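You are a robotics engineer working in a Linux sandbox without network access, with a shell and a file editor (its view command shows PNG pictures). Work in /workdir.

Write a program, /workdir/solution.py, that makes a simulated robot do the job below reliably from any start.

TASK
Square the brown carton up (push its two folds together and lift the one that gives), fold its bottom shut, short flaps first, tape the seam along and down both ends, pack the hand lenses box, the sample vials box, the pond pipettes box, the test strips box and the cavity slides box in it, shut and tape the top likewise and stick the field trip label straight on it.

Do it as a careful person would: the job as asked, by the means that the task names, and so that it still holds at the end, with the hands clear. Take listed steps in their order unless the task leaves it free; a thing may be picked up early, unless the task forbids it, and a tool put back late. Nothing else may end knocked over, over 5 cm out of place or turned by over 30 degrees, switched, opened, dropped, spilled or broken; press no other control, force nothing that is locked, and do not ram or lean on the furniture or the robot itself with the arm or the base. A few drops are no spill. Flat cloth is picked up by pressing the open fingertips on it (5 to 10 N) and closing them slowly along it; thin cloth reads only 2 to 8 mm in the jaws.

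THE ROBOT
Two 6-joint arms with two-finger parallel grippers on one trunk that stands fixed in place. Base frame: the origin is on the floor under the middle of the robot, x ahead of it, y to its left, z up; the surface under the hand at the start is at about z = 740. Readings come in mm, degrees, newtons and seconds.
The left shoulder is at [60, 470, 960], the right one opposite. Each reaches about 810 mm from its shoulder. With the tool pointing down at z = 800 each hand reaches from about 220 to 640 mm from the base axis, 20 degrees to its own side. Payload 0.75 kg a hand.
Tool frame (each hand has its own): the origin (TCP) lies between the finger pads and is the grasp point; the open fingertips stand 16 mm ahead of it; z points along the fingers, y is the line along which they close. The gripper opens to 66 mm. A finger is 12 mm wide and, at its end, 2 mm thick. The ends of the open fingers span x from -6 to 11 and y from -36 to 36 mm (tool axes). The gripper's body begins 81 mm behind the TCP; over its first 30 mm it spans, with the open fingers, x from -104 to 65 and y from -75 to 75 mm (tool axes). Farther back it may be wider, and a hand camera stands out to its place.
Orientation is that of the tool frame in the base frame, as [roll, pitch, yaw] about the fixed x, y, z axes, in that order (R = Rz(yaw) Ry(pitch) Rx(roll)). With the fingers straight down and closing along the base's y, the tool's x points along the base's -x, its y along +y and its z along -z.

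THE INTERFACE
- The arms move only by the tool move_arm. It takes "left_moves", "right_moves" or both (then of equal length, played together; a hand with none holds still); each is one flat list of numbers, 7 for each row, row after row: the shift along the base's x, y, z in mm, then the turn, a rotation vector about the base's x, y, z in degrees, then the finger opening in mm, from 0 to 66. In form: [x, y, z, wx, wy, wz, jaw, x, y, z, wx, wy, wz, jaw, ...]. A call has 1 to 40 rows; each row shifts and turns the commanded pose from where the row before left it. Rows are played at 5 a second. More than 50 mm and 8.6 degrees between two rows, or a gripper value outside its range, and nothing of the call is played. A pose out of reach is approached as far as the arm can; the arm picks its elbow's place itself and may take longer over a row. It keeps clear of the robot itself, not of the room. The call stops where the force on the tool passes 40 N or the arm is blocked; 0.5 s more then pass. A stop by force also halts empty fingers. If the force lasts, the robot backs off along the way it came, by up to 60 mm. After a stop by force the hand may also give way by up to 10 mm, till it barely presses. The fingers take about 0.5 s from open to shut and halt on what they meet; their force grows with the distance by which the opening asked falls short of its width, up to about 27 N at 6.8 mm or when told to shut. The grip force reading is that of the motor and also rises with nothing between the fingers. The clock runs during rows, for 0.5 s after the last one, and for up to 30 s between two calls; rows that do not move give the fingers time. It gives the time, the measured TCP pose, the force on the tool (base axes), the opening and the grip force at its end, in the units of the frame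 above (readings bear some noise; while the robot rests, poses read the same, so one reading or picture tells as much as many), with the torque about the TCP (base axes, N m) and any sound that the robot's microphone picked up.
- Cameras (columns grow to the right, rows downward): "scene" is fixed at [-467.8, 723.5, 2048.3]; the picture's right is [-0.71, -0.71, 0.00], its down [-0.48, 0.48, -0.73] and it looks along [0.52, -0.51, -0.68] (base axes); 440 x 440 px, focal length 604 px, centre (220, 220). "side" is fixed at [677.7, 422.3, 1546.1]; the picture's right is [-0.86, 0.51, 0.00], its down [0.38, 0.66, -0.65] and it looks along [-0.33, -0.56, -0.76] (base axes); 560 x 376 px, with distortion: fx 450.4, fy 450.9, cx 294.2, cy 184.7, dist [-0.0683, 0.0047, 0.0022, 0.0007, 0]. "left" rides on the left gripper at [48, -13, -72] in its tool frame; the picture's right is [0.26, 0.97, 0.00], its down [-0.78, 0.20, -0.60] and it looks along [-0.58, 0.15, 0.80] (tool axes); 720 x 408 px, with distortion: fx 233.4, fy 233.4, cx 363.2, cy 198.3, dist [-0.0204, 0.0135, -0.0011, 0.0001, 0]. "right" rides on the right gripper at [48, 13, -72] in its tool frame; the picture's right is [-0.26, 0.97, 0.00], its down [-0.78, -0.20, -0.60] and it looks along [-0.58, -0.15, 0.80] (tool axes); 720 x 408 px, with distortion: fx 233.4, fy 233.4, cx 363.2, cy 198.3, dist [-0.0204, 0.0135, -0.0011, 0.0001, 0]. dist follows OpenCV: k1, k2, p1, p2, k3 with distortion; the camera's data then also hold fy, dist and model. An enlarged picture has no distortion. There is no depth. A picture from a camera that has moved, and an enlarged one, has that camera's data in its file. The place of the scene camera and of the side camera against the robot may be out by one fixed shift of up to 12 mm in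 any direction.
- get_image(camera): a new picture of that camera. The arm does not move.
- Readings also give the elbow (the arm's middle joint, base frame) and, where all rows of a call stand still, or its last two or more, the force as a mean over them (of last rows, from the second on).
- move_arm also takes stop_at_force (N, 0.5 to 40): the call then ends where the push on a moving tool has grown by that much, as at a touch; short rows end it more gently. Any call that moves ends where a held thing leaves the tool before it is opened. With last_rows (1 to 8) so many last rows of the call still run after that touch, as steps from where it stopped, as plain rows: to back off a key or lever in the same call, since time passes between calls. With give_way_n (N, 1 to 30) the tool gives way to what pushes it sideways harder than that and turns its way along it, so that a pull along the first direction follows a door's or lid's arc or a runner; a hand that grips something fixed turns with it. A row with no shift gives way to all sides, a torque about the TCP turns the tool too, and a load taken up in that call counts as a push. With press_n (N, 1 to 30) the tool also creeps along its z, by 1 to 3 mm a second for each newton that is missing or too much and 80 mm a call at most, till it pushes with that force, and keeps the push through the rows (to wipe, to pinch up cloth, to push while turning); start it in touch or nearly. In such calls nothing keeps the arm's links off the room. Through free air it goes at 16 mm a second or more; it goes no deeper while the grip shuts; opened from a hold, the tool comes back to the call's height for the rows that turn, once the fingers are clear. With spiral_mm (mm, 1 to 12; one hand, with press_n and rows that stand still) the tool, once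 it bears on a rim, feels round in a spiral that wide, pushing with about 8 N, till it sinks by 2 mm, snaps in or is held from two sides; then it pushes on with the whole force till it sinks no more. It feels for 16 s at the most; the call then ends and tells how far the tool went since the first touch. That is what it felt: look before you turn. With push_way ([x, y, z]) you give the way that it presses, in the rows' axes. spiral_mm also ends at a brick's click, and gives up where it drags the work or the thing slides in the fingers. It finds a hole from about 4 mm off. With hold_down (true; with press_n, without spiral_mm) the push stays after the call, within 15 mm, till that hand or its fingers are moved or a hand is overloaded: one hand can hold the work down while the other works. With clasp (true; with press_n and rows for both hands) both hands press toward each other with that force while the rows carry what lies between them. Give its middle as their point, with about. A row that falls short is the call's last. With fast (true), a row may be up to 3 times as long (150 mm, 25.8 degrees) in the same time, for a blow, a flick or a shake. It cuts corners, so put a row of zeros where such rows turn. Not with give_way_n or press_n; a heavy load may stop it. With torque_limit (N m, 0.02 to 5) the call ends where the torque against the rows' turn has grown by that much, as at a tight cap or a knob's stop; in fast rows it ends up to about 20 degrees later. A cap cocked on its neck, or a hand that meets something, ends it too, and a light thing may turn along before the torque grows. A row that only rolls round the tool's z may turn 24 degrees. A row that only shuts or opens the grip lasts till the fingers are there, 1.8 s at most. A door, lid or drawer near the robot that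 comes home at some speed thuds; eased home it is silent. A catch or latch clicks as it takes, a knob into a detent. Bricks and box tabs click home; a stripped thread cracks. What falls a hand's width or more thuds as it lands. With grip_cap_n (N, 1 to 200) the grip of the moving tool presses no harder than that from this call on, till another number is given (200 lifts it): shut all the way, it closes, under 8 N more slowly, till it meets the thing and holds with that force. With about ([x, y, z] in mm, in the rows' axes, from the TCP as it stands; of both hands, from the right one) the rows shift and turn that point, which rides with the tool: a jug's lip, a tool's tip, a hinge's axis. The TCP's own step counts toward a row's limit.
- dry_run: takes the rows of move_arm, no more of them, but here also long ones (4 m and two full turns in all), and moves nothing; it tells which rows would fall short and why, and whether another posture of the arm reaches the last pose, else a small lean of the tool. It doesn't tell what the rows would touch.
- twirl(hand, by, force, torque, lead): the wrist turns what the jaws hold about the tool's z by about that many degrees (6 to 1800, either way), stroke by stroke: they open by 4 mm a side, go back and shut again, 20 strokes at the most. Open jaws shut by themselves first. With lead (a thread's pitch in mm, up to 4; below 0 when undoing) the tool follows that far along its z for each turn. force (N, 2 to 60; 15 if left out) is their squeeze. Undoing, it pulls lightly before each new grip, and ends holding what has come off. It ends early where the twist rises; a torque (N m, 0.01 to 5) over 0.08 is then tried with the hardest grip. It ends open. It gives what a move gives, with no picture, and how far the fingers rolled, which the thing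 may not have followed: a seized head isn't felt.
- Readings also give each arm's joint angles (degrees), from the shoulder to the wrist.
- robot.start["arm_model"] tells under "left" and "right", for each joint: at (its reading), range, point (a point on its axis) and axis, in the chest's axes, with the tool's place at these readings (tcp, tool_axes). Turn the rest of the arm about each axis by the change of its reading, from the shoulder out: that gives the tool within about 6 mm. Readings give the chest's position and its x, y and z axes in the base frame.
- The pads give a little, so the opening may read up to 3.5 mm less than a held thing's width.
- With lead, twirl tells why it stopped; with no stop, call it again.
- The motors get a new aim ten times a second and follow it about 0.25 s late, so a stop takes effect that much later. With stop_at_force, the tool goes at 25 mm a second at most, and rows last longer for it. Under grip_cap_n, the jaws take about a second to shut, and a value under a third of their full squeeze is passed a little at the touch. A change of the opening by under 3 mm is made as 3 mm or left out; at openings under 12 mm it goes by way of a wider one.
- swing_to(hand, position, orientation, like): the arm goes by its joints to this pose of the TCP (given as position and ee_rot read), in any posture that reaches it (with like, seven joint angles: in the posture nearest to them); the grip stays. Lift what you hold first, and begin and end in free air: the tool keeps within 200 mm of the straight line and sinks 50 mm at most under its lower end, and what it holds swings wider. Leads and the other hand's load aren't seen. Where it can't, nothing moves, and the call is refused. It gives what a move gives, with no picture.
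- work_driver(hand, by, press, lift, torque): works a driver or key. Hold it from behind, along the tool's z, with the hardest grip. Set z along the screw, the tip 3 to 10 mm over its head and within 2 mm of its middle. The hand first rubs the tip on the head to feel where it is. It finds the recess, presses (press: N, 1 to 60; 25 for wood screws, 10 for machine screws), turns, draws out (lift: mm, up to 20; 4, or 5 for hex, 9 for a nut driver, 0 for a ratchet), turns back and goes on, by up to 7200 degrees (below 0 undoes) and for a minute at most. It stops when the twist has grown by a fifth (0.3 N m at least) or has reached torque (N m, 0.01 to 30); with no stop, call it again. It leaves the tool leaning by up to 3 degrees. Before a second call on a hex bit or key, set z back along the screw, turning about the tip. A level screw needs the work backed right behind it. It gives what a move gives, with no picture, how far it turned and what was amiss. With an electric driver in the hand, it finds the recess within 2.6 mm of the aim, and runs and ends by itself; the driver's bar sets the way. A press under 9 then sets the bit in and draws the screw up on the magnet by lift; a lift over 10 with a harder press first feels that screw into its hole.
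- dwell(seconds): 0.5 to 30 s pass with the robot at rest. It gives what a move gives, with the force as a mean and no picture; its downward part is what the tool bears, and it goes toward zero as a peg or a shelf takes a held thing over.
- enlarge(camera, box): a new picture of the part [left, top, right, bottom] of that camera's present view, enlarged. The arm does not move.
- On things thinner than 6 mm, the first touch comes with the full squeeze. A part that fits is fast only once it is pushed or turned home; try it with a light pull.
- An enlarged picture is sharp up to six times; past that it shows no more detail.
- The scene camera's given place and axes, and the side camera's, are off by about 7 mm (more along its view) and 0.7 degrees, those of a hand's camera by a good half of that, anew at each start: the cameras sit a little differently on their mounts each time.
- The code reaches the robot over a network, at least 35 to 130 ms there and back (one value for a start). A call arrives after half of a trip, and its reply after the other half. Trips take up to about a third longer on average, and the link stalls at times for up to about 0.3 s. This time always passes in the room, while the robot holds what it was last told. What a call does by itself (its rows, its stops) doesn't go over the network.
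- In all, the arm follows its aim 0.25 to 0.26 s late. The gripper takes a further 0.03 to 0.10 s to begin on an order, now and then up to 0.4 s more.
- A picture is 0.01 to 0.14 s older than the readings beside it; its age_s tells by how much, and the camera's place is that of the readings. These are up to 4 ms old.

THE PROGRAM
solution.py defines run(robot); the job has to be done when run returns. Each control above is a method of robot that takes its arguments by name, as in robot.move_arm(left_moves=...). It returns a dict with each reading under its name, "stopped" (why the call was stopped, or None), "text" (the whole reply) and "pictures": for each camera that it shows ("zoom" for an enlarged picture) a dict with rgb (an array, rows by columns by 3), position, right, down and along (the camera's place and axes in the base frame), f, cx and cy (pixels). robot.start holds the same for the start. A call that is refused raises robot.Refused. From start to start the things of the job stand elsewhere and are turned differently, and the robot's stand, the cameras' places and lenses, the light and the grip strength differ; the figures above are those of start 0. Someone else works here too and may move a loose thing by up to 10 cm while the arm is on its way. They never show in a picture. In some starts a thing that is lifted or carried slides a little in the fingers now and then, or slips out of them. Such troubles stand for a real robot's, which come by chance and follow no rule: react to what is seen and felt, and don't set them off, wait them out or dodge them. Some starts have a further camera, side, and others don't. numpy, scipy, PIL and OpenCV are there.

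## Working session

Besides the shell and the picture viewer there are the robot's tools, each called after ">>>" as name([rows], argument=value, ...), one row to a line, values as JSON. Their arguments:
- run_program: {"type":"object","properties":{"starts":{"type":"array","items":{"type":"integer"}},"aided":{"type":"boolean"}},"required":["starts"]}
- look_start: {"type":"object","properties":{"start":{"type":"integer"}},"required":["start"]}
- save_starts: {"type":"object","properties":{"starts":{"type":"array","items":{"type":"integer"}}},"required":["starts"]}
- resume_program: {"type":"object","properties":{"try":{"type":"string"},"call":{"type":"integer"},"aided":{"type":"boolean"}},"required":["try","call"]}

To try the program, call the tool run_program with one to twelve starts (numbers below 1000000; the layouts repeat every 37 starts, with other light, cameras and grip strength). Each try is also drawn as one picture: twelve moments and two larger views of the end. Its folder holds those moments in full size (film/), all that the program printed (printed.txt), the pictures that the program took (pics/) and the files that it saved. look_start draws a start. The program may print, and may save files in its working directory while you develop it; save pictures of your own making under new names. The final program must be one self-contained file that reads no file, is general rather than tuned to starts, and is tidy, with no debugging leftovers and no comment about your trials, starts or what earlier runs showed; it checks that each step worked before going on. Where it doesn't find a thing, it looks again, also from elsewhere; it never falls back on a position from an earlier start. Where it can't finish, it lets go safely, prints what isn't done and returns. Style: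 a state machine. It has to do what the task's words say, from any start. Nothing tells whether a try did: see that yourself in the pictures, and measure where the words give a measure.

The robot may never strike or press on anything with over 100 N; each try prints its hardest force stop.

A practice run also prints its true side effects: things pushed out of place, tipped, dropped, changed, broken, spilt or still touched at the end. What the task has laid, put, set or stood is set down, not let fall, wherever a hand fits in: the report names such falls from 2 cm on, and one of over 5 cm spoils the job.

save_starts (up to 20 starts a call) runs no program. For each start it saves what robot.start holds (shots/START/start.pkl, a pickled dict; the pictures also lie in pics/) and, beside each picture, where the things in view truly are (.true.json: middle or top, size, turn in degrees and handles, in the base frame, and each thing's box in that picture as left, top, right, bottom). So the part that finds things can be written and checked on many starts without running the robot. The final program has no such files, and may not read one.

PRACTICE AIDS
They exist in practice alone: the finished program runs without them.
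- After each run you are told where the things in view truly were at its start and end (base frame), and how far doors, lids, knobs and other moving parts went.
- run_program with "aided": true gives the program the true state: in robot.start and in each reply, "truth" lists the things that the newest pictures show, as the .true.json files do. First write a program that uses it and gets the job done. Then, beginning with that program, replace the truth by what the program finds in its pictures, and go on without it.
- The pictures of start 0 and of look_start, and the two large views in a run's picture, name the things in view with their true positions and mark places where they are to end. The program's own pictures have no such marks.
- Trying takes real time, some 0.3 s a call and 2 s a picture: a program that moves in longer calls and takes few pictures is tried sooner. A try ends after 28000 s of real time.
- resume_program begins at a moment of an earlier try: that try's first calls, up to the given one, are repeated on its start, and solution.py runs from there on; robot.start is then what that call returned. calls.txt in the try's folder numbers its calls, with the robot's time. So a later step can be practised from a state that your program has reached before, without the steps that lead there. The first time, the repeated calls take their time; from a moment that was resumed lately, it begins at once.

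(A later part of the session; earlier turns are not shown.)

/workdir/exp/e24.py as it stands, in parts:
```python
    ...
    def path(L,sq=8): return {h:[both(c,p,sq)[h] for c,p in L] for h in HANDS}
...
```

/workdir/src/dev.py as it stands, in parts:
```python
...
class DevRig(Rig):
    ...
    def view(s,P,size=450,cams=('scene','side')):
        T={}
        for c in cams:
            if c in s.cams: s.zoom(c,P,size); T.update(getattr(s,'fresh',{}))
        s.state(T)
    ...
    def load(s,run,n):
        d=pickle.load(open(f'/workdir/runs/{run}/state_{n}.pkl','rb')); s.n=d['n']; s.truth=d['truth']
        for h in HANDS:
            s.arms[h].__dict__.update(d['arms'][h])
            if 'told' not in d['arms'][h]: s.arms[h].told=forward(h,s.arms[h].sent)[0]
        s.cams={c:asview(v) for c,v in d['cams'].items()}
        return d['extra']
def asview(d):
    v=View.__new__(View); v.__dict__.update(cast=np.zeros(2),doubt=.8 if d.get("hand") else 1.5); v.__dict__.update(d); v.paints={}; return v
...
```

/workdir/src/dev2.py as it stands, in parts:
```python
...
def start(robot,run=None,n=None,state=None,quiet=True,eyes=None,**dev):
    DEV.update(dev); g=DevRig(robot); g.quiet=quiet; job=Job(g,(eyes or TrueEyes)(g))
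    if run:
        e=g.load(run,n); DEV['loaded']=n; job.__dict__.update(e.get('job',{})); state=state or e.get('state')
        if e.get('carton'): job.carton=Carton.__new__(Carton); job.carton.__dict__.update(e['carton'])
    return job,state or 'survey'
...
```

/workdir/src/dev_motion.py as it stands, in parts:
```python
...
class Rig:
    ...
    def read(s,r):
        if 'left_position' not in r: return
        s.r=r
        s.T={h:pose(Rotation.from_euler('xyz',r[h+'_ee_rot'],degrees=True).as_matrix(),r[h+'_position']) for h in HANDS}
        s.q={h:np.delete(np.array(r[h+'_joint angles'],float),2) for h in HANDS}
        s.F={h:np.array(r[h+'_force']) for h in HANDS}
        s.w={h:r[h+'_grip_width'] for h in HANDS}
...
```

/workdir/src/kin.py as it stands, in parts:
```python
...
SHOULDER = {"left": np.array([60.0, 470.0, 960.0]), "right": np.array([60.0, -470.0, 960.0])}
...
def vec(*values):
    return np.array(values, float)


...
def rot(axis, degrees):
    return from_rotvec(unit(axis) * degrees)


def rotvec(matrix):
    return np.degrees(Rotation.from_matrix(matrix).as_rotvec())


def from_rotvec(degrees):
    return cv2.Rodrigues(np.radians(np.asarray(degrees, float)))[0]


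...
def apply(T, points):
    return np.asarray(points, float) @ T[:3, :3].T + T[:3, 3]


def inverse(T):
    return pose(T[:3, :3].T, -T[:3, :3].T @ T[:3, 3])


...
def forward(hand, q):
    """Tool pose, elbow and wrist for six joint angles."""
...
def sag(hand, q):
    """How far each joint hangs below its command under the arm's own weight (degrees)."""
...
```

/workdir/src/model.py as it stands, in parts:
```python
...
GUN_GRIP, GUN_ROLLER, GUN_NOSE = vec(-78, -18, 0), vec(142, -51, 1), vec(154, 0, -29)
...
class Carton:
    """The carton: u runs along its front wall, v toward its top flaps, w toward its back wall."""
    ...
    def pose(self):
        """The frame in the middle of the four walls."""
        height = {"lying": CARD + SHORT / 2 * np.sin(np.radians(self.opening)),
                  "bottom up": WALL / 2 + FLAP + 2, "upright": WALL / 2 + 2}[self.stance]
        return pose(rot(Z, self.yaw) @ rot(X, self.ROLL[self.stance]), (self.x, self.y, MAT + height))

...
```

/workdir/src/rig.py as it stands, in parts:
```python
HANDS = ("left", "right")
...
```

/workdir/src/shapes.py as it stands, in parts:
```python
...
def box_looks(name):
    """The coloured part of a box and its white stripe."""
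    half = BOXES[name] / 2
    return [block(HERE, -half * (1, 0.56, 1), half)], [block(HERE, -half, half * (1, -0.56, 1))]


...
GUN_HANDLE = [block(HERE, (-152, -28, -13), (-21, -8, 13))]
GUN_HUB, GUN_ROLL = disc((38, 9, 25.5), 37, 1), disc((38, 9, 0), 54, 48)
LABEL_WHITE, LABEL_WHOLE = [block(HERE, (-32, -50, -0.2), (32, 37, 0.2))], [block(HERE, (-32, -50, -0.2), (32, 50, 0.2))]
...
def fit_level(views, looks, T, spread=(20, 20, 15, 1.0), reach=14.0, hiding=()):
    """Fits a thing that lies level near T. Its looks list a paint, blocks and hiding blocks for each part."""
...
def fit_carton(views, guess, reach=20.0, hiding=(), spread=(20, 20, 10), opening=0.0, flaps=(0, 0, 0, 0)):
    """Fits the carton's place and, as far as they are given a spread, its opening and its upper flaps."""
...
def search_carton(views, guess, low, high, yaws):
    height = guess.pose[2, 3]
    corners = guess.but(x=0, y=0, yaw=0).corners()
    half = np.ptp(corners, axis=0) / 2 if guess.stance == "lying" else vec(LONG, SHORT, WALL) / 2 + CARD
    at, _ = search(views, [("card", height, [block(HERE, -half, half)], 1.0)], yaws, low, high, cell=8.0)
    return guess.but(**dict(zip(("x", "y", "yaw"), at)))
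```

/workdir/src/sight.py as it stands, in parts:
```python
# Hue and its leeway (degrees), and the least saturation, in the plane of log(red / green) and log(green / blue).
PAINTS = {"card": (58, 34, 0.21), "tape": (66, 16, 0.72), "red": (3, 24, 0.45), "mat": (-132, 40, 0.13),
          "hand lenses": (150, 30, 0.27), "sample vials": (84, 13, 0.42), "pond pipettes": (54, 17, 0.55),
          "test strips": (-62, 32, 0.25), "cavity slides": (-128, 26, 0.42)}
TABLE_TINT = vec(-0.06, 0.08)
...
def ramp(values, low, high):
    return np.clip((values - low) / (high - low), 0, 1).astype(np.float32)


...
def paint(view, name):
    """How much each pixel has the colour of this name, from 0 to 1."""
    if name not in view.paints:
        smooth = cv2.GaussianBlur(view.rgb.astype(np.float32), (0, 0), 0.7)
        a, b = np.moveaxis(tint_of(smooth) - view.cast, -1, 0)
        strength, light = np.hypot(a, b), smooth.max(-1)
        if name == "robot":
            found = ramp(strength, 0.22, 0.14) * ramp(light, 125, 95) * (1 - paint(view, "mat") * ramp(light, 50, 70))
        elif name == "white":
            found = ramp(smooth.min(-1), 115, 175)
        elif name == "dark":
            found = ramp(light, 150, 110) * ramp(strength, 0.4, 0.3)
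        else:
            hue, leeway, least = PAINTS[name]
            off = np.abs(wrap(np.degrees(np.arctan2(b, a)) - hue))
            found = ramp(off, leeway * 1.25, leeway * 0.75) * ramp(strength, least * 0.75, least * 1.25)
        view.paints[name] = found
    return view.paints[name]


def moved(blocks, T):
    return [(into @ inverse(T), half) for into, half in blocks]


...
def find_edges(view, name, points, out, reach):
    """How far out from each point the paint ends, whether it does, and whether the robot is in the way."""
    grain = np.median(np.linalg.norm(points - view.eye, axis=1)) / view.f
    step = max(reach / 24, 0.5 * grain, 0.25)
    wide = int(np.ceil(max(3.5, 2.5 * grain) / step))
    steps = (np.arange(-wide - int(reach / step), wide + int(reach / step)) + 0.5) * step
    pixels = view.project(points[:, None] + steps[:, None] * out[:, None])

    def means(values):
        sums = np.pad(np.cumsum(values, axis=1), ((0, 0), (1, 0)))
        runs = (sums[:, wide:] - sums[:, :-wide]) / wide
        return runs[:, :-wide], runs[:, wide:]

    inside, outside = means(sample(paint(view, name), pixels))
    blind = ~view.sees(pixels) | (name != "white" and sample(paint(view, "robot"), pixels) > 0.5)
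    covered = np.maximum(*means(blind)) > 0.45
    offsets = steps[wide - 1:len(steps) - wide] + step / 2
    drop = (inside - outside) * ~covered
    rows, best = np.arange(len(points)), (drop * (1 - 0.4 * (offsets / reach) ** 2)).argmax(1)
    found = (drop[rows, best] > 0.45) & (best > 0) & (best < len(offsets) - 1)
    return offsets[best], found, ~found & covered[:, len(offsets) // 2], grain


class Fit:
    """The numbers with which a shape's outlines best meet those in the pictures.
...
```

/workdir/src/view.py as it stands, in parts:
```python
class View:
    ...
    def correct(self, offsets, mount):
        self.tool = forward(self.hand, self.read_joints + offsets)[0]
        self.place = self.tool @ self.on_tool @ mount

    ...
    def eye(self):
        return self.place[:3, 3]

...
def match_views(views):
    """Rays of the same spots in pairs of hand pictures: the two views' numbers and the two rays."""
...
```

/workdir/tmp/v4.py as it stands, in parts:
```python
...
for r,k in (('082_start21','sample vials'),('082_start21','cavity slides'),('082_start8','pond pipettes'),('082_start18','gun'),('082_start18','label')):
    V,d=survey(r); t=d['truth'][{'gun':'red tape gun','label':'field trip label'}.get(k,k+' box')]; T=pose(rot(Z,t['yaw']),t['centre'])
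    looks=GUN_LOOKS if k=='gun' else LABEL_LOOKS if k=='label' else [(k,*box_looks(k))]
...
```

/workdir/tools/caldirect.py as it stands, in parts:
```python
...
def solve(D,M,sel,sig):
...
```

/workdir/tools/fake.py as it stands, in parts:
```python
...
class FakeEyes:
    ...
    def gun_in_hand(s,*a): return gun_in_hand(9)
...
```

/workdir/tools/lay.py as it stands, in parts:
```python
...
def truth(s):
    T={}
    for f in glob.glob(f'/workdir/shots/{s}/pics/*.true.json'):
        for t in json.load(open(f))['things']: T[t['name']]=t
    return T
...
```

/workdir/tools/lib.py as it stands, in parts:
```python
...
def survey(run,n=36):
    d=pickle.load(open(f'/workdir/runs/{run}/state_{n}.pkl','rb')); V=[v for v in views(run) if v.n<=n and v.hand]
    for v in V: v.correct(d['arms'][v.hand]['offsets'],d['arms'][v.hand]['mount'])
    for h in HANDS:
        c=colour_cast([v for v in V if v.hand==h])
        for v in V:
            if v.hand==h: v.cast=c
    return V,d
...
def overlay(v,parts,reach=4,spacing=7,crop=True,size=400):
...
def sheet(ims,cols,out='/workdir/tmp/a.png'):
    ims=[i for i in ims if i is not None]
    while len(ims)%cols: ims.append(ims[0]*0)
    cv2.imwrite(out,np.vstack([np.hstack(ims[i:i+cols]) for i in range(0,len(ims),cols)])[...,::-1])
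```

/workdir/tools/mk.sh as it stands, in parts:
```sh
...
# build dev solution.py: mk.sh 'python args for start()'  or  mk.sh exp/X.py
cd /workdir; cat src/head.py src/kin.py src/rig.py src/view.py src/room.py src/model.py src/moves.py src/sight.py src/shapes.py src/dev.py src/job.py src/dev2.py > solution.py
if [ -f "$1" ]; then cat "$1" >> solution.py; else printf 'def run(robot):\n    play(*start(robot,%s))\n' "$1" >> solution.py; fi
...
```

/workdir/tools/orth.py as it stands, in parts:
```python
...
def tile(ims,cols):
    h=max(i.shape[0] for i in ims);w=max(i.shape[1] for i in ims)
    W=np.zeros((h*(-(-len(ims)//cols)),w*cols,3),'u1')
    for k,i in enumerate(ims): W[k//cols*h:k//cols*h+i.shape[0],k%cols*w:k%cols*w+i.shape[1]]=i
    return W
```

View /workdir/tmp/a.png

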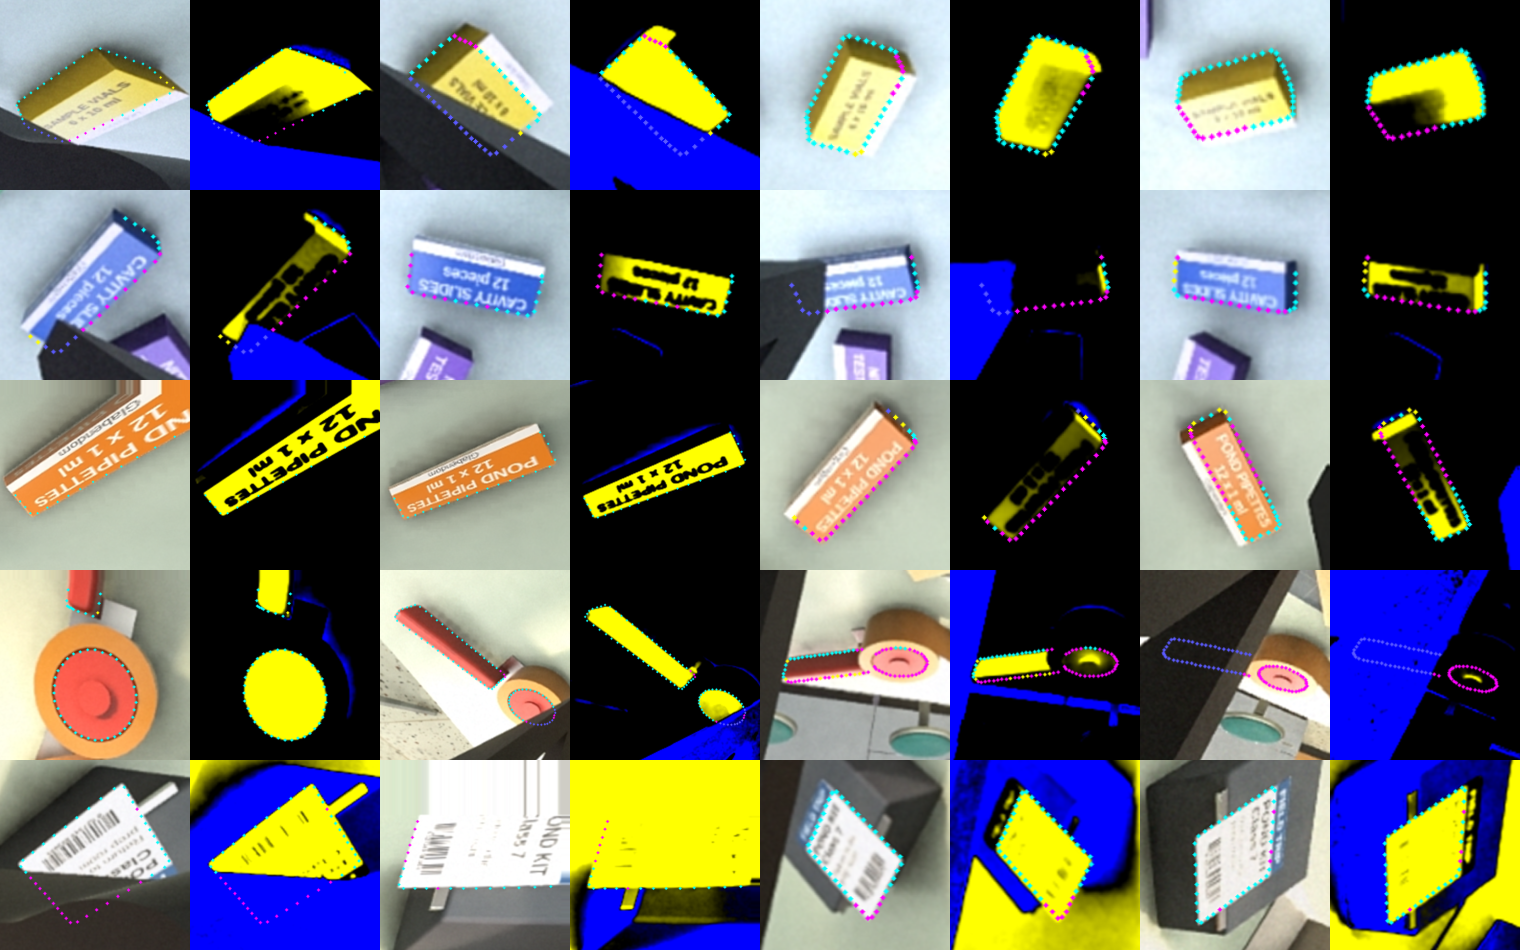

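```bash
cd /workdir && python3 - <<'E'
s=open('src/sight.py').read()
s=s.replace('''PAINTS = {"card": (58, 34, 0.21), "tape": (66, 16, 0.72), "red": (3, 24, 0.45), "mat": (-132, 40, 0.13),
          "hand lenses": (150, 30, 0.27), "sample vials": (84, 13, 0.42), "pond pipettes": (54, 17, 0.55),
          "test strips": (-62, 32, 0.25), "cavity slides": (-128, 26, 0.42)}''','''PAINTS = {"card": (58, 34, 0.21), "tape": (66, 16, 0.72), "red": (3, 24, 0.3), "mat": (-132, 40, 0.13),
          "hand lenses": (150, 30, 0.27), "sample vials": (84, 13, 0.27), "pond pipettes": (48, 21, 0.33),
          "test strips": (-62, 32, 0.25), "cavity slides": (-126, 28, 0.3)}''')
s=s.replace("ramp(strength, least * 0.75, least * 1.25)","ramp(strength, least * 0.7, least * 1.4)")
s=s.replace("found = (drop[rows, best] > 0.45) &","found = (drop[rows, best] > 0.2 + 0.25 * inside[rows, best]) &")
open('src/sight.py','w').write(s)
E
cat > tmp/c1.py <<'E'
exec(open('/workdir/tools/lib.py').read())
class A: pass
for r in sys.argv[1:]:
    V,d=survey(r); print(r)
    for h in HANDS: print('  ',h,d['arms'][h]['offsets'].round(2),rotvec(d['arms'][h]['mount'][:3,:3]).round(2),d['arms'][h]['mount'][:3,3])
    for v in V: v.correct(np.zeros(6),np.eye(4))
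    f,s,a,b=match_views(V); H=np.array([v.hand=='left' for v in V])
    print('   LL',(H[f]&H[s]).sum(),'RR',(~H[f]&~H[s]).sum(),'LR',(H[f]^H[s]).sum(),len(set(zip(f[H[f]^H[s]],s[H[f]^H[s]]))))
    for v in V: v.correct(d['arms'][v.hand]['offsets'],d['arms'][v.hand]['mount'])
    pl=np.array([v.place for v in V]); A_=np.einsum('nij,nj->ni',pl[f,:3,:3],a); B_=np.einsum('nij,nj->ni',pl[s,:3,:3],b); base=pl[f,:3,3]-pl[s,:3,3]
    ca,cb=np.cross(base,A_),np.cross(base,B_); m=233*(ca*B_).sum(1)/np.sqrt((ca*ca).sum(1)+(cb*cb).sum(1))
    x=H[f]^H[s]; print('   cross',[(i,j,int(((f==i)&(s==j)).sum()),round(float(np.median(np.abs(m[(f==i)&(s==j)]))),1)) for i,j in sorted(set(zip(f[x].tolist(),s[x].tolist())))])
E
python3 tmp/c1.py 082_start8 082_start18 082_start21 082_start24
```

```text
082_start8
   left [-1.1 -0.2 -0.3  2.5  1.4 -2. ] [ 0.2 -0.   0. ] [-1.  -0.7 -2. ]
   right [ 0.7 -0.1  0.  -2.  -0.4  0.3] [0.3 0.2 0.1] [ 3.6 -0.4  4.2]
   LL 1101 RR 521 LR 505 26
   cross [(0, 3, 20, 0.2), (0, 7, 26, 0.1), (0, 11, 50, 0.1), (0, 13, 12, 0.5), (0, 15, 35, 0.2), (0, 17, 15, 0.2), (2, 13, 21, 0.3), (2, 17, 19, 0.2), (3, 6, 15, 0.2), (3, 8, 15, 0.3), (3, 14, 12, 0.2), (3, 16, 20, 0.2), (3, 18, 14, 0.3), (4, 13, 13, 0.4), (6, 7, 12, 0.3), (6, 11, 25, 0.2), (6, 15, 19, 0.1), (8, 15, 22, 0.2), (8, 17, 21, 0.1), (11, 16, 12, 0.1), (12, 15, 12, 0.2), (13, 16, 13, 0.2), (13, 18, 14, 0.2), (14, 17, 13, 0.3), (15, 16, 23, 0.1), (15, 18, 32, 0.2)]
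082_start18
   left [-1.  -0.7  0.3  2.7  0.6 -0.8] [-0.2  0.   0. ] [ 0.1  1.2 -3.3]
   right [ 0.4 -0.1 -0.4 -0.8  0.7 -0.3] [ 0.2 -0.1 -0.1] [3.1 1.1 1.3]
   LL 1276 RR 703 LR 313 15
   cross [(0, 7, 15, 0.5), (0, 11, 20, 0.2), (0, 15, 43, 0.2), (0, 17, 17, 0.3), (2, 5, 14, 0.4), (2, 13, 26, 0.2), (2, 17, 21, 0.1), (6, 15, 33, 0.2), (6, 17, 17, 0.2), (8, 15, 18, 0.2), (8, 17, 20, 0.4), (14, 17, 15, 0.2), (14, 19, 12, 0.3), (15, 16, 15, 0.3), (15, 18, 27, 0.2)]
082_start21
   left [ 0.2  0.4 -0.1 -1.5  0.9 -0.3] [-0.1 -0.1 -0.1] [0.7 5.2 4.3]
   right [ 0.7  0.4 -0.2 -1.1 -0.9  1.3] [-0.2  0.3  0.2] [ 1.2 -2.   4. ]
   LL 1603 RR 761 LR 1002 39
   cross [(0, 3, 41, 0.1), (0, 5, 16, 0.4), (0, 7, 38, 0.2), (0, 11, 75, 0.1), (0, 13, 16, 0.2), (0, 15, 74, 0.3), (0, 17, 12, 0.5), (2, 5, 12, 0.2), (2, 13, 41, 0.1), (2, 17, 28, 0.2), (3, 6, 26, 0.2), (3, 8, 21, 0.2), (3, 14, 17, 0.1), (3, 16, 27, 0.2), (3, 18, 18, 0.2), (4, 7, 13, 0.1), (4, 13, 20, 0.1), (6, 7, 27, 0.2), (6, 11, 47, 0.2), (6, 15, 38, 0.1), (6, 17, 13, 0.2), (7, 14, 14, 0.4), (7, 16, 13, 0.2), (7, 18, 14, 0.4), (8, 15, 47, 0.1), (8, 17, 34, 0.1), (8, 19, 12, 0.4), (11, 16, 14, 0.3), (11, 18, 15, 0.8), (12, 15, 25, 0.2), (12, 17, 14, 0.1), (13, 16, 14, 0.3), (13, 18, 19, 0.2), (14, 15, 16, 0.2), (14, 17, 21, 0.2), (15, 16, 31, 0.3), (15, 18, 54, 0.1), (16, 19, 12, 0.5), (18, 19, 13, 0.3)]
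082_start24
   left [ 0.7 -0.2  0.2  0.8 -4.5  1.2] [-0.4  0.1  0.1] [-2.4 -2.3 -5.8]
   right [-2.5 -0.3 -0.3  4.   1.4  0.8] [-0.1 -0.   0. ] [-2.3  4.6 -4.2]
   LL 1610 RR 663 LR 542 25
   cross [(0, 3, 21, 0.2), (0, 7, 23, 0.3), (0, 11, 40, 0.3), (0, 13, 16, 0.9), (0, 15, 63, 0.3), (2, 5, 14, 0.2), (2, 13, 16, 0.2), (2, 17, 23, 0.1), (4, 17, 20, 0.1), (6, 15, 25, 0.3), (8, 15, 28, 0.3), (8, 17, 13, 0.2), (10, 15, 12, 1.2), (11, 18, 14, 0.3), (12, 13, 14, 0.3), (12, 15, 18, 0.1), (13, 14, 15, 0.3), (13, 18, 14, 0.3), (14, 17, 15, 0.2), (14, 19, 12, 0.3), (15, 16, 25, 0.3), (15, 18, 41, 0.3), (16, 17, 19, 0.1), (17, 18, 25, 0.2), (18, 19, 16, 0.5)]
```

```bash
cd /workdir && cat > tmp/c2.py <<'E'
exec(open('/workdir/tools/lib.py').read())
np.set_printoptions(precision=2)
def cal(V,M,extra,iters=(20,10,10,5,3,2,1,1,.6,.6,.5,.5,.5,.5)):
    f,s,a,b=M; base=[2,.6,.6,3,3,3,.3,.3,.3,3,3,3]; n=12+len(extra); spread=np.tile(base+extra,2)+1e-9
    S=[sag(v.hand,v.read_joints) for v in V]
    def misses(p):
        for v,sg in zip(V,S):
            q=p.reshape(2,n)[HANDS.index(v.hand)]; o=q[:6].copy()
            if n>12: o[1:5]+=q[12:16]*sg[1:5]
            if n>16: o[3:5]+=q[16:18]*np.tanh(sg[3:5]/.03)
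            v.correct(o,pose(from_rotvec(q[6:9]),q[9:12]))
        pl=np.array([v.place for v in V]); A_=np.einsum('nij,nj->ni',pl[f,:3,:3],a); B_=np.einsum('nij,nj->ni',pl[s,:3,:3],b); bs=pl[f,:3,3]-pl[s,:3,3]
        ca,cb=np.cross(bs,A_),np.cross(bs,B_); return 233*(ca*B_).sum(1)/np.sqrt((ca*ca).sum(1)+(cb*cb).sum(1))
    p=np.zeros(2*n)
    for sc in iters:
        r=misses(p); w=(1+(r/sc)**2)**-.75/max(sc,FL); J=np.column_stack([(misses(p+d)-r)/1e-3*w for d in np.eye(2*n)*1e-3])
        N=J.T@J+np.diag(spread**-2.); p-=np.linalg.solve(N,J.T@(r*w)+p/spread**2)
    r=np.abs(misses(p)); return p.reshape(2,n),np.median(r),np.sqrt(np.diag(np.linalg.inv(N))).reshape(2,n)
def errs(V,t):
    E=[]
    for b in ('hand lenses','test strips','sample vials'):
        x=t[b+' box']; f=fit_level(V,[(b,*box_looks(b))],pose(rot(Z,x['yaw']),x['centre']),spread=(20,20,15,5),reach=20); E.append(f.numbers[[0,1,3]]-x['centre'])
    for k,l in (('red tape gun',GUN_LOOKS),('field trip label',LABEL_LOOKS)):
        x=t[k]; f=fit_level(V,l,pose(rot(Z,x['yaw']),x['centre']),spread=(20,20,15,5)); E.append(f.numbers[[0,1,3]]-x['centre'])
    return np.array(E).round(1).tolist()
for r in sys.argv[1:]:
    V,d=survey(r); print(r)
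    for v in V: v.correct(np.zeros(6),np.eye(4))
    M=match_views(V)
    for FL,extra in ((1.5,[]),(.4,[]),(.4,[.5]*4),(.4,[.5]*4+[.2]*2)):
        p,m,sd=cal(V,M,extra); print(FL,len(extra),'med %.3f'%m,errs(V,d['truth']))
        if r[-2:]=='24' or extra: print('     ',p[0],'\n     ',p[1])
E
python3 tmp/c2.py 082_start24 082_start21 082_start8
```

```text
082_start24
1.5 0 med 0.226 [[10.8, -5.3, 1.8], [9.5, -2.9, 0.7], [8.3, -5.5, 1.8], [-5.6, -2.9, 0.8], [4.3, -8.2, 3.2]]
      [ 0.69 -0.23  0.16  0.76 -4.5   1.2  -0.41  0.08  0.06 -2.45 -2.34 -5.72] 
      [-2.5  -0.28 -0.3   4.03  1.42  0.78 -0.09 -0.02  0.02 -2.28  4.52 -4.11]
0.4 0 med 0.226 [[10.6, -4.9, 2.4], [9.2, -2.6, 1.3], [8.1, -5.0, 2.6], [-5.5, -3.2, 1.7], [4.3, -7.9, 3.9]]
      [ 0.68 -0.31  0.2   0.76 -4.47  1.15 -0.45  0.12  0.03 -2.51 -2.48 -6.14] 
      [-2.49 -0.28 -0.37  4.03  1.48  0.75 -0.08 -0.02  0.03 -2.59  4.85 -4.83]
0.4 4 med 0.209 [[10.2, -4.6, 3.8], [8.7, -2.2, 2.1], [7.8, -4.6, 3.8], [-5.8, -2.9, 3.1], [3.9, -7.9, 5.1]]
      [ 0.69 -0.54  0.25  0.75 -4.42  1.15 -0.5   0.09  0.03 -2.48 -2.57 -6.55  0.1   0.04  0.12 -1.12] 
      [-2.47 -0.56 -0.36  4.04  1.53  0.76 -0.12 -0.02  0.04 -2.51  4.96 -5.08  0.16  0.12 -0.33 -0.14]
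0.4 6 med 0.205 [[10.0, -4.1, 5.1], [8.4, -1.8, 3.4], [7.6, -4.0, 5.3], [-5.6, -2.8, 4.0], [3.9, -7.4, 6.2]]
      [ 0.68 -0.64  0.1   0.74 -4.37  1.16 -0.55  0.06  0.02 -2.34 -2.29 -7.32  0.16  0.42 -0.2   0.03  0.02 -0.13] 
      [-2.45 -0.54 -0.4   4.07  1.59  0.75 -0.16 -0.02  0.03 -2.56  5.15 -5.63  0.08  0.06 -0.32 -0.12 -0.06 -0.04]
082_start21
1.5 0 med 0.178 [[-0.3, 2.8, -0.8], [0.9, 3.1, -2.2], [-0.6, 3.9, -3.1], [1.0, 1.6, -2.3], [-0.6, 3.2, -2.1]]
0.4 0 med 0.176 [[-0.1, 2.6, -1.0], [1.0, 2.8, -2.7], [-0.5, 3.6, -3.6], [0.9, 1.6, -2.9], [-0.7, 2.9, -2.6]]
0.4 4 med 0.173 [[-0.2, 2.7, -1.5], [0.9, 2.8, -3.1], [-0.6, 3.6, -3.9], [0.7, 1.6, -3.2], [-0.8, 2.9, -3.1]]
      [ 0.2   0.35 -0.03 -1.5   0.85 -0.34 -0.11 -0.14 -0.12  0.7   5.05  4.99  0.05 -0.03  0.21  0.48] 
      [ 0.69  0.46 -0.2  -1.11 -0.97  1.33 -0.26  0.32  0.24  1.15 -2.34  4.3  -0.01  0.03  0.15 -0.17]
0.4 6 med 0.171 [[-0.1, 2.6, -1.7], [1.0, 2.7, -3.3], [-0.5, 3.5, -4.2], [0.7, 1.4, -3.3], [-0.6, 2.8, -3.3]]
      [ 0.2   0.33  0.05 -1.5   0.82 -0.35 -0.09 -0.14 -0.12  0.71  4.95  5.28  0.05 -0.17  0.25 -0.22  0.    0.06] 
      [ 0.67  0.53 -0.24 -1.1  -0.97  1.33 -0.28  0.32  0.24  1.16 -2.45  4.3  -0.06  0.09  0.21 -0.02 -0.02 -0.02]
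082_start8
1.5 0 med 0.185 [[0.5, -2.1, 2.2], [-0.9, -1.7, 1.2], [-0.0, -1.8, 3.1], [-0.0, -1.7, 0.9], [-0.2, -0.8, 2.8]]
0.4 0 med 0.184 [[0.4, -1.8, 2.2], [-0.9, -1.6, 1.3], [-0.2, -1.6, 2.9], [-0.0, -0.8, 0.1], [-0.7, -0.5, 2.5]]
0.4 4 med 0.178 [[0.3, -1.2, 2.4], [-1.1, -0.7, 1.7], [-0.2, -0.9, 3.4], [0.7, -0.6, 0.0], [-0.5, 0.3, 3.1]]
      [-1.09 -0.51 -0.28  2.43  1.31 -2.06  0.26 -0.01 -0.   -0.87 -0.47 -2.17  0.15  0.45  0.02  0.17] 
      [ 0.83 -0.12  0.04 -2.03 -0.45  0.37  0.35  0.21  0.13  3.82 -0.31  5.25 -0.11 -0.13 -0.06  0.06]
0.4 6 med 0.180 [[0.5, -1.2, 2.1], [-1.0, -0.8, 1.5], [-0.0, -0.9, 3.1], [0.8, -0.6, -0.3], [-0.3, 0.3, 2.8]]
      [-1.1  -0.46 -0.29  2.43  1.31 -2.06  0.26 -0.    0.   -0.92 -0.58 -2.03  0.14  0.42 -0.02  0.2   0.01  0.  ] 
      [ 0.83 -0.11  0.04 -2.03 -0.46  0.37  0.37  0.22  0.13  3.79 -0.41  5.42 -0.08 -0.15 -0.09  0.    0.03  0.03]
```

```bash
cd /workdir && cat > tmp/c3.py <<'E'
exec(open('/workdir/tools/lib.py').read())
np.set_printoptions(precision=2)
for s in (8,21,24,5,13):
    d=pickle.load(open(f'shots/{s}/start.pkl','rb')); print(s,d['chest position'],d['chest axes'],[(forward(h,np.delete(np.array(d[h+'_joint angles']),2))[0][:3,3]-d[h+'_position']).round(1) for h in HANDS])
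print(glob.glob('runs/*start24*'))
for f in sorted(glob.glob('runs/*start24*/state_*.pkl'))[:3]:
    d=pickle.load(open(f,'rb')); print(f,[d['arms'][h]['offsets'] for h in HANDS])
E
python3 tmp/c3.py; head -c 1500 runs/008_start24/log.txt; ls runs/008_start24 runs/008_start24/pics | head -30
```

```text
8 [-0.0, -0.2, 960.0] [[1.0, -0.0002, 0.0], [0.0002, 1.0, 0.0], [0.0, 0.0, 1.0]] [array([ 0.3,  0.3, -0.2]), array([-0.1,  0.1, -0.4])]
21 [0.1, -0.1, 960.0] [[1.0, -0.0002, 0.0], [0.0002, 1.0, 0.0], [0.0, 0.0, 1.0]] [array([-0.2,  0. ,  0.4]), array([-0.6,  0.1, -0.3])]
24 [0.0, 0.1, 960.0] [[1.0, -0.0002, 0.0], [0.0002, 1.0, 0.0], [0.0, 0.0, 1.0]] [array([0.1, 0.2, 0.2]), array([-0.2,  0.2, -0.1])]
5 [-0.0, 0.1, 959.9] [[1.0, -0.0002, 0.0], [0.0002, 1.0, 0.0], [0.0, 0.0, 1.0]] [array([ 0.2,  0.3, -0. ]), array([0.2, 0.2, 0.2])]
13 [0.2, -0.1, 959.9] [[1.0, -0.0002, 0.0], [0.0002, 1.0, 0.0], [0.0, 0.0, 1.0]] [array([ 0. ,  0.1, -0.3]), array([-0.4,  0.6,  0.2])]
['runs/008_start24', 'runs/082_start24', 'runs/007_start24']
1 t 2.2 l p[ 299.5  419.7 1054.5] e[-0.5 -0.3  4.5][-0.4  0.3  0. ] F[ 6.7 -1.3  2.9] w66.0 
2 swing 4.0 right [ 421.  -257.1  981.6] [ 31.9  26.9  69.1  -3.  104.  -33.1] 
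5 swing 7.1 right [ 368.9 -329.  1005.1] [ 33.3 -11.1 115.1 -16.8  63.9 -56.7] 
8 swing 10.9 right [ 312.3 -376.1 1013.9] [-19.6  12.5 130.   67.6 110.5   4.5] 
11 swing 15.6 right [ 284.3 -168.8 1047.8] [ 79.1  16.2  94.3 -57.9 104.9 -47.4] 
14 swing 18.6 right [ 402.4 -271.5 1028.9] [ 36.7  -4.3 103.8 -14.8  63.2 -93.2] 
17 swing 21.6 right [ 399.4 -190.4 1049.1] [ 50.5  23.5  63.8 -25.7 104.7 -55.1] 
20 swing 25.6 right [ 309.4 -348.5  943.9] [ 55.6 -25.6 162.  -96.   43.5   9.4] 
23 swing 29.5 right [ 267.5 -168.   933.3] [ 59.7  26.5  83.1  -7.9 102.2  20. ] 
26 swing 35.3 right [ 340.2   48.5 1004. ] [ 79.6  42.   59.3 112.1 -79.4  50.8] 
29 swing 41.0 right [332.4 -95.9 952.2] [ 42.7  36.2  63.2  27.3 101.4  76.9] 
32 swing 46.7 right [ 353.1 -287.6 1056.8] [   1.9  -13.   125.2 -114.   -71.2  -96. ] 
35 swing 52.5 right [ 467.6 -311.8  985.5] [ 20.7  33.8  57.6   1.1 111.9 -76.7] 
38 swing 56.1 right [ 376.8 -181.8 1058.6] [ 29.6  18.7  70.1  28.5 101.1  43.2] 
41 swing 59.0 right [ 334.1 -338.9  999.7] [ -1.4  10.6 108.3  45.  102.9  24.5] 
44 swing 62.0 right [ 257.9 -191.3 1015.3] [ 37.1  -3.3 108.1  31.6  79.1  66.2] 
47 swing 65.2 right [ 451.  -241.3  897.8] [ 23.9  48.4  52.5  15.9 112.4  52.2] 
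50 swing 68.3 right [ 340.3 -230.6 1047.8] [24.   5.1 92.2 31.7 92.5 73.5] 
53 swing 70.8 right [runs/008_start24:
calls.txt
cam0.pkl
film
film.png
log.txt
matches.pkl
poses.pkl
printed.txt
solution.pyTraceback (most recent call last):
  File "/workdir/tmp/c3.py", line 7, in <module>
    d=pickle.load(open(f,'rb')); print(f,[d['arms'][h]['offsets'] for h in HANDS])
                                          ~^^^^^^^^
KeyError: 'arms'
ls: cannot access 'runs/008_start24/pics': No such file or directory
```

```bash
cd /workdir && python3 - <<'E'
s=open('tmp/c2.py').read()
s=s.replace('''            if n>12: o[1:5]+=q[12:16]*sg[1:5]
            if n>16: o[3:5]+=q[16:18]*np.tanh(sg[3:5]/.03)
            v.correct(o,pose(from_rotvec(q[6:9]),q[9:12]))
''','''            if n==18: o+=q[12:18]*np.radians(v.read_joints-vec(35,10,90,0,80,0))
            v.correct(o,pose(from_rotvec(q[6:9]),q[9:12]))
            if n==17: v.place=pose(from_rotvec((q[15],q[16],0)),SHOULDER[v.hand]+q[12:15])@pose(None,-SHOULDER[v.hand])@v.place
''').replace("((1.5,[]),(.4,[]),(.4,[.5]*4),(.4,[.5]*4+[.2]*2))","((.4,[1]*6),(.4,[5,5,5,.5,.5]))")
open('tmp/c2.py','w').write(s)
E
python3 tmp/c2.py 082_start24 082_start21 082_start8; grep -n "TRUTH\|CARTON" runs/082_start24/log.txt | head -3; python3 - <<'E'
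import sys; sys.path.insert(0,'/workdir/tools')
from lay import truth
import pickle
t=truth(24); d=pickle.load(open('/workdir/runs/082_start24/state_36.pkl','rb'))['truth']
for k in t:
    if k in d: print(k,t[k]['centre'],d[k]['centre'])
E
```

```text
082_start24
0.4 6 med 0.209 [[10.0, -5.0, 3.1], [8.3, -2.5, 1.3], [7.4, -5.3, 3.1], [-7.8, -3.9, 3.7], [3.8, -9.8, 4.5]]
      [ 0.7  -0.57  0.24  0.76 -4.33  1.14 -0.47  0.11  0.05 -2.62 -3.07 -6.01  0.27  0.36  0.26 -0.07  0.11  0.02] 
      [-2.59 -0.85  0.15  4.03  1.49  0.8  -0.15 -0.02  0.02 -2.35  4.71 -4.78  0.18  0.13 -0.15  0.06 -0.07 -0.04]
0.4 5 med 0.206 [[9.4, -3.0, 2.3], [7.9, -1.1, 1.2], [7.1, -3.1, 2.3], [-4.9, -3.1, 1.8], [4.0, -7.1, 2.9]]
      [ 0.67 -0.3   0.18  0.77 -4.49  1.16 -0.43  0.11  0.02 -2.51 -2.43 -5.99 -1.11  2.41 -0.99 -0.12  0.05] 
      [-2.24  0.11 -0.47  4.03  1.46  0.86 -0.11 -0.03  0.02 -2.22  4.59 -5.06  1.11 -2.41  0.99  0.28 -0.05]
082_start21
0.4 6 med 0.170 [[0.0, 2.8, -1.5], [1.3, 2.8, -3.1], [-0.2, 3.7, -3.8], [0.8, 1.4, -3.0], [-0.5, 2.9, -2.9]]
      [ 0.18  0.33 -0.02 -1.52  0.84 -0.38 -0.11 -0.12 -0.11  0.67  4.9   5.14  0.04  0.12  0.04 -0.07 -0.08 -0.01] 
      [ 0.67  0.49 -0.26 -1.11 -0.92  1.33 -0.29  0.32  0.24  1.17 -2.44  4.19  0.01  0.01  0.05 -0.02  0.07  0.01]
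0.4 5 med 0.175 [[0.3, 2.4, -0.8], [1.2, 2.4, -2.1], [-0.2, 3.2, -3.2], [0.6, 1.8, -2.9], [-0.6, 2.8, -2.3]]
      [ 0.2   0.38 -0.09 -1.5   0.88 -0.32 -0.12 -0.15 -0.12  0.76  5.25  4.52  0.17 -0.74 -0.27  0.07 -0.05] 
      [ 0.61  0.33 -0.15 -1.1  -0.96  1.29 -0.3   0.31  0.24  1.15 -2.53  4.58 -0.17  0.74  0.27 -0.03  0.05]
082_start8
0.4 6 med 0.176 [[-0.6, -0.6, 2.2], [-2.2, -0.0, 2.0], [-1.0, 0.1, 3.0], [0.8, 0.7, -0.0], [-1.3, 1.4, 2.7]]
      [-1.15 -0.66  0.24  2.47  1.29 -2.    0.28 -0.04 -0.   -0.85 -0.53 -1.66  0.1  -0.15 -0.24 -0.05 -0.08 -0.01] 
      [ 0.95 -0.16  0.02 -2.02 -0.51  0.38  0.39  0.23  0.14  3.74 -0.03  5.26 -0.08 -0.18 -0.1  -0.   -0.05 -0.01]
0.4 5 med 0.180 [[0.0, -2.4, 1.2], [-0.9, -1.2, 0.8], [-0.2, -2.2, 1.9], [-0.7, -2.1, 0.2], [-0.9, -1.8, 2.0]]
      [-0.93 -0.09 -0.34  2.45  1.34 -2.04  0.23  0.    0.01 -1.14 -0.81 -1.74  0.65  1.51  0.64 -0.1   0.09] 
      [ 0.79 -0.14  0.04 -2.01 -0.44  0.43  0.4   0.21  0.12  4.07  0.01  5.07 -0.65 -1.51 -0.64 -0.01 -0.09]
4:   TRUTH {'brown carton': ([365.0, -126.0, 743.0], -98.0, 0), 'red tape gun': ([378.0, -518.0, 769.0], 15.0, 0)} Bb=0 Bt=0 Bw=178
5:   CARTON lying [ 354.7 -195.7  -98.5] open 2.0 res [1.  0.5 0.1] dz 0.1
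13:   TRUTH {'brown carton': ([365.0, -126.0, 743.0], -98.0, 0), 'red tape gun': ([378.0, -518.0, 769.0], 15.0, 0)} Bb=0 Bw=178 Fb=0 Ft=0 Lb=0 Lt=0 Lw=2
brown carton [365.0, -126.0, 743.0] [365.0, -126.0, 743.0]
hand lenses box [345.0, 168.0, 756.0] [345.0, 168.0, 756.0]
sample vials box [367.0, 62.0, 758.0] [367.0, 62.0, 758.0]
pond pipettes box [400.0, 298.0, 754.0] [400.0, 298.0, 754.0]
test strips box [228.0, 116.0, 753.0] [228.0, 116.0, 753.0]
cavity slides box [550.0, 163.0, 751.0] [550.0, 163.0, 751.0]
field trip label [555.0, -47.0, 815.0] [555.0, -47.0, 815.0]
```

```bash
cd /workdir && cat > tmp/c4.py <<'E'
exec(open('/workdir/tools/lib.py').read())
for r in sys.argv[1:]:
    V,d=survey(r); t=d['truth']; print(r)
    c=search_carton(V,Carton('lying',0,0,0,2),(150,-450),(640,100),np.arange(-150,-29,5))
    for h in HANDS:
        W=[v for v in V if v.hand==h]; E=[]
        for b in ('hand lenses','test strips','sample vials'):
            x=t[b+' box']; f=fit_level(W,[(b,*box_looks(b))],pose(rot(Z,x['yaw']),x['centre']),spread=(20,20,15,5),reach=20); E.append(f.numbers[[0,1,3]]-x['centre'])
        for k,l in (('red tape gun',GUN_LOOKS),('field trip label',LABEL_LOOKS)):
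            x=t[k]; f=fit_level(W,l,pose(rot(Z,x['yaw']),x['centre']),spread=(20,20,15,5)); E.append(f.numbers[[0,1,3]]-x['centre'])
        print(h,np.array(E).round(1).tolist(),fit_carton(W,c).numbers)
E
python3 tmp/c4.py 082_start24 082_start21 082_start18; python3 - <<'E'
import pickle
d=pickle.load(open('/workdir/shots/24/start.pkl','rb'))
m=d['arm_model']['left']; print(m if len(str(m))<1500 else str(m)[:1500])
E
```

```text
082_start24
left [[10.6, -5.2, 2.6], [9.1, -3.8, -1.4], [8.2, -5.5, 2.2], [-3.2, -10.5, -2.3], [4.7, -8.6, 3.0]] [ 358.8 -201.9  -99.6]
right [[12.0, -2.0, -0.9], [9.2, 1.6, -2.2], [8.9, -1.4, -0.5], [-5.6, -2.9, 1.0], [4.3, -8.0, 2.8]] [ 358.2 -198.8  -99.6]
082_start21
left [[-0.2, 3.1, -0.2], [1.0, 3.0, -2.0], [-0.7, 3.9, -3.2], [-1.3, 6.3, -0.9], [-3.1, 5.6, -0.0]] [ 328.9 -224.8 -117.8]
right [[-0.1, 1.4, 0.1], [0.4, 2.7, -1.9], [-1.1, 0.5, -0.5], [1.0, 1.6, -2.2], [-0.7, 2.9, -1.8]] [ 330.3 -227.9 -117.4]
082_start18
left [[-0.5, -0.5, 3.1], [-1.6, -0.0, -0.2], [-1.2, -0.7, 2.4], [0.3, -5.1, 0.1], [-4.1, 1.6, 5.5]] [ 436.4 -204.4  -52.5]
right [[0.1, 0.5, 1.6], [-1.4, 1.9, -0.1], [-1.9, -2.2, 3.4], [-1.6, -0.9, 0.8], [-1.6, -0.2, 3.8]] [ 436.1 -201.6  -52.9]
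{'at': [60.32, 14.63, 0.0, 68.38, 0.0, 97.92, 60.11], 'range': [[-175.0, 175.0], [-104.0, 70.0], [0.0, 0.0], [2.0, 178.0], [-175.0, 175.0], [-105.0, 126.0], [-175.0, 175.0]], 'point': [[60.0, 470.0, -48.0], [60.0, 470.0, 0.0], [60.0, 470.0, 0.0], [126.0, 354.1, 275.2], [224.3, 181.6, 299.6], [273.5, 95.4, 311.8], [272.6, 96.9, 207.1]], 'axis': [[0.0, 0.0, -1.0], [0.8688, 0.4951, 0.0], [0.0, 0.0, 0.0], [0.8688, 0.4951, 0.0], [-0.4914, 0.8624, -0.1218], [0.8688, 0.4951, 0.0001], [0.0079, -0.0141, 0.9999]], 'slides': [False, False, False, False, False, False, False], 'tcp': [272.0, 98.2, 112.1], 'tool_axes': [[-1.0, 0.0029, 0.0072], [0.003, 0.9999, 0.0141], [-0.0071, 0.0141, -0.9999]]}
```

```bash
cd /workdir; ls runs/087_start8/pics/ | grep gun | tr '\n' ' '; cat >> src/shapes.py <<'E'


def fit_gun_in_hand(view, swing, reach):
    """Fits how the gun hangs in the jaws: its swing, its pitch, its twist and how far it has slid."""
    def hold(numbers):
        return gun_in_hand(numbers[0], numbers[1]) @ pose(rot(X, numbers[2]), (numbers[3], 0, numbers[4]))

    def shape(numbers):
        G = view.tool @ hold(numbers)
        return [("red", moved(GUN_HANDLE, G), moved(GUN_ROLL, G)), ("tape", moved(GUN_ROLL, G), moved(GUN_HANDLE + GUN_PLATE, G))]

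    fit = Fit([view], shape, (swing, 0, 0, 0, 0), (15, 4, 2, 5, 3), reach, 4.0)
    fit.hold = hold(fit.numbers * (1, 0, 1, 1, 1))
    return fit
E
sed -i 's/^GUN_HUB, GUN_ROLL = /GUN_PLATE = [block(HERE, (-36, -30, -29), (60, 24, -25))]\nGUN_HUB, GUN_ROLL = /' src/shapes.py
cat > tmp/g1.py <<'E'
exec(open('/workdir/tools/lib.py').read())
ims=[]
for i,fn in enumerate(sorted(glob.glob('/workdir/runs/087_start8/pics/gun*.pkl'))):
    v=asview(pickle.load(open(fn,'rb'))); t=v.truth['red tape gun']; I=inverse(v.tool); c=apply(I,t['centre']); h=apply(I,t['handles'][0]); d=c-h
    sw=np.degrees(np.arctan2(d[0],d[2])); p=np.degrees(np.arcsin(d[1]/np.linalg.norm(d)))-10.4
    H=pose(gun_in_hand(sw,p)[:3,:3],c)
    f=fit_gun_in_hand(v,sw-6,20); n=f.numbers; F=gun_in_hand(n[0],n[1])@pose(rot(X,n[2]),(n[3],0,n[4]))
    print(fn[-8:],'true %.1f %.1f'%(sw,p),'w',v.jaw,'fit',n,f.hits,'%.2f'%f.share,'roller err',apply(F,GUN_ROLLER)-apply(H,GUN_ROLLER),f.doubts)
    if i in(0,2,6,10): ims.append(cv2.resize(overlay(v,f.shape(n),crop=False),None,fx=.55,fy=.55,interpolation=cv2.INTER_AREA))
sheet(ims,2)
E
python3 tmp/g1.py
```

```text
gun0447.pkl gun0450.pkl gun0453.pkl gun0457.pkl gun0460.pkl gun0463.pkl gun0466.pkl gun0469.pkl gun0475.pkl gun0480.pkl gun0483.pkl gun0486.pkl gun0489.pkl gun0492.pkl gun0498.pkl 0447.pkl true -0.3 -0.4 w 21.6 fit [-2.4 -1.6  2.1 10.8 -0.6] 94 0.53 roller err [-6.5 -5.2  1.1] [0.9 0.4 1.3 1.6 1.2]
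0450.pkl true 10.4 -0.3 w 21.6 fit [ 8.6 -1.4  2.   9.9 -0.2] 108 0.57 roller err [-5.2 -5.3  1.7] [0.8 0.3 1.3 0.9 1.3]
0453.pkl true 13.1 -0.8 w 21.6 fit [11.3 -1.1  1.7  8.4 -1.8] 98 0.54 roller err [-4.1 -2.1  1. ] [0.9 0.4 1.4 0.8 1.3]
0457.pkl true 14.0 -0.8 w 21.6 fit [11.2 -2.1  0.9 14.8 -2.7] 110 0.75 roller err [-8.5 -5.3  1.1] [0.8 0.3 1.3 0.9 1.4]
0460.pkl true 14.1 -1.0 w 21.6 fit [11.7 -1.5  1.4 14.5 -2.5] 91 0.62 roller err [-6.1 -2.1  0.8] [0.8 0.4 1.4 0.9 1.4]
0463.pkl true 15.6 6.1 w 22.7 fit [14.4  4.1  0.8 12.9 -1.2] 64 0.44 roller err [-4.1 -9.  -2.7] [1.1 0.7 1.6 1.  1.5]
0466.pkl true 16.2 6.3 w 22.7 fit [14.1  4.2  1.2 12.9 -1.1] 84 0.58 roller err [-6.5 -9.7 -1.6] [0.9 0.4 1.4 1.  1.4]
0469.pkl true 15.6 0.4 w 21.6 fit [13.  -0.6  1.4 15.8 -2.1] 110 0.71 roller err [-7.7 -4.1  0.2] [0.8 0.3 1.3 1.  1.4]
0475.pkl true 14.7 3.2 w 22.1 fit [18.7  3.  -0.1 14.2 -2.4] 114 0.77 roller err [17.2 -0.4 -5.8] [0.7 0.3 1.2 0.8 1.1]
0480.pkl true 14.8 -1.5 w 21.6 fit [13.2 -2.2  0.6 15.4 -2.1] 114 0.70 roller err [-4.8 -2.  -1.1] [0.8 0.3 1.2 0.9 1.4]
0483.pkl true 14.5 -2.2 w 21.8 fit [12.2 -3.4  1.2 15.1 -2.9] 115 0.68 roller err [-5.8 -3.7 -1.9] [0.8 0.3 1.2 0.9 1.3]
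0486.pkl true 14.3 -1.8 w 21.8 fit [12.7 -3.3  0.8 15.4 -1.7] 114 0.70 roller err [-5.1 -4.7 -2.3] [0.8 0.3 1.2 1.  1.5]
0489.pkl true 14.9 -4.1 w 22.1 fit [12.6 -5.5  0.3 15.2 -0.9] 109 0.73 roller err [-8.3 -5.2 -1.8] [0.9 0.3 1.3 1.  1.4]
0492.pkl true 14.2 -4.4 w 22.1 fit [12.8 -5.7  0.5 15.1 -0.7] 111 0.71 roller err [-5.  -4.9 -1.6] [0.9 0.3 1.4 1.  1.4]
0498.pkl true 18.6 -1.5 w 21.8 fit [17.8 -2.   1.2 15.7  0.5] 90 0.54 roller err [-2.8 -2.1 -0.3] [1.  0.4 1.4 0.9 1.7]
```

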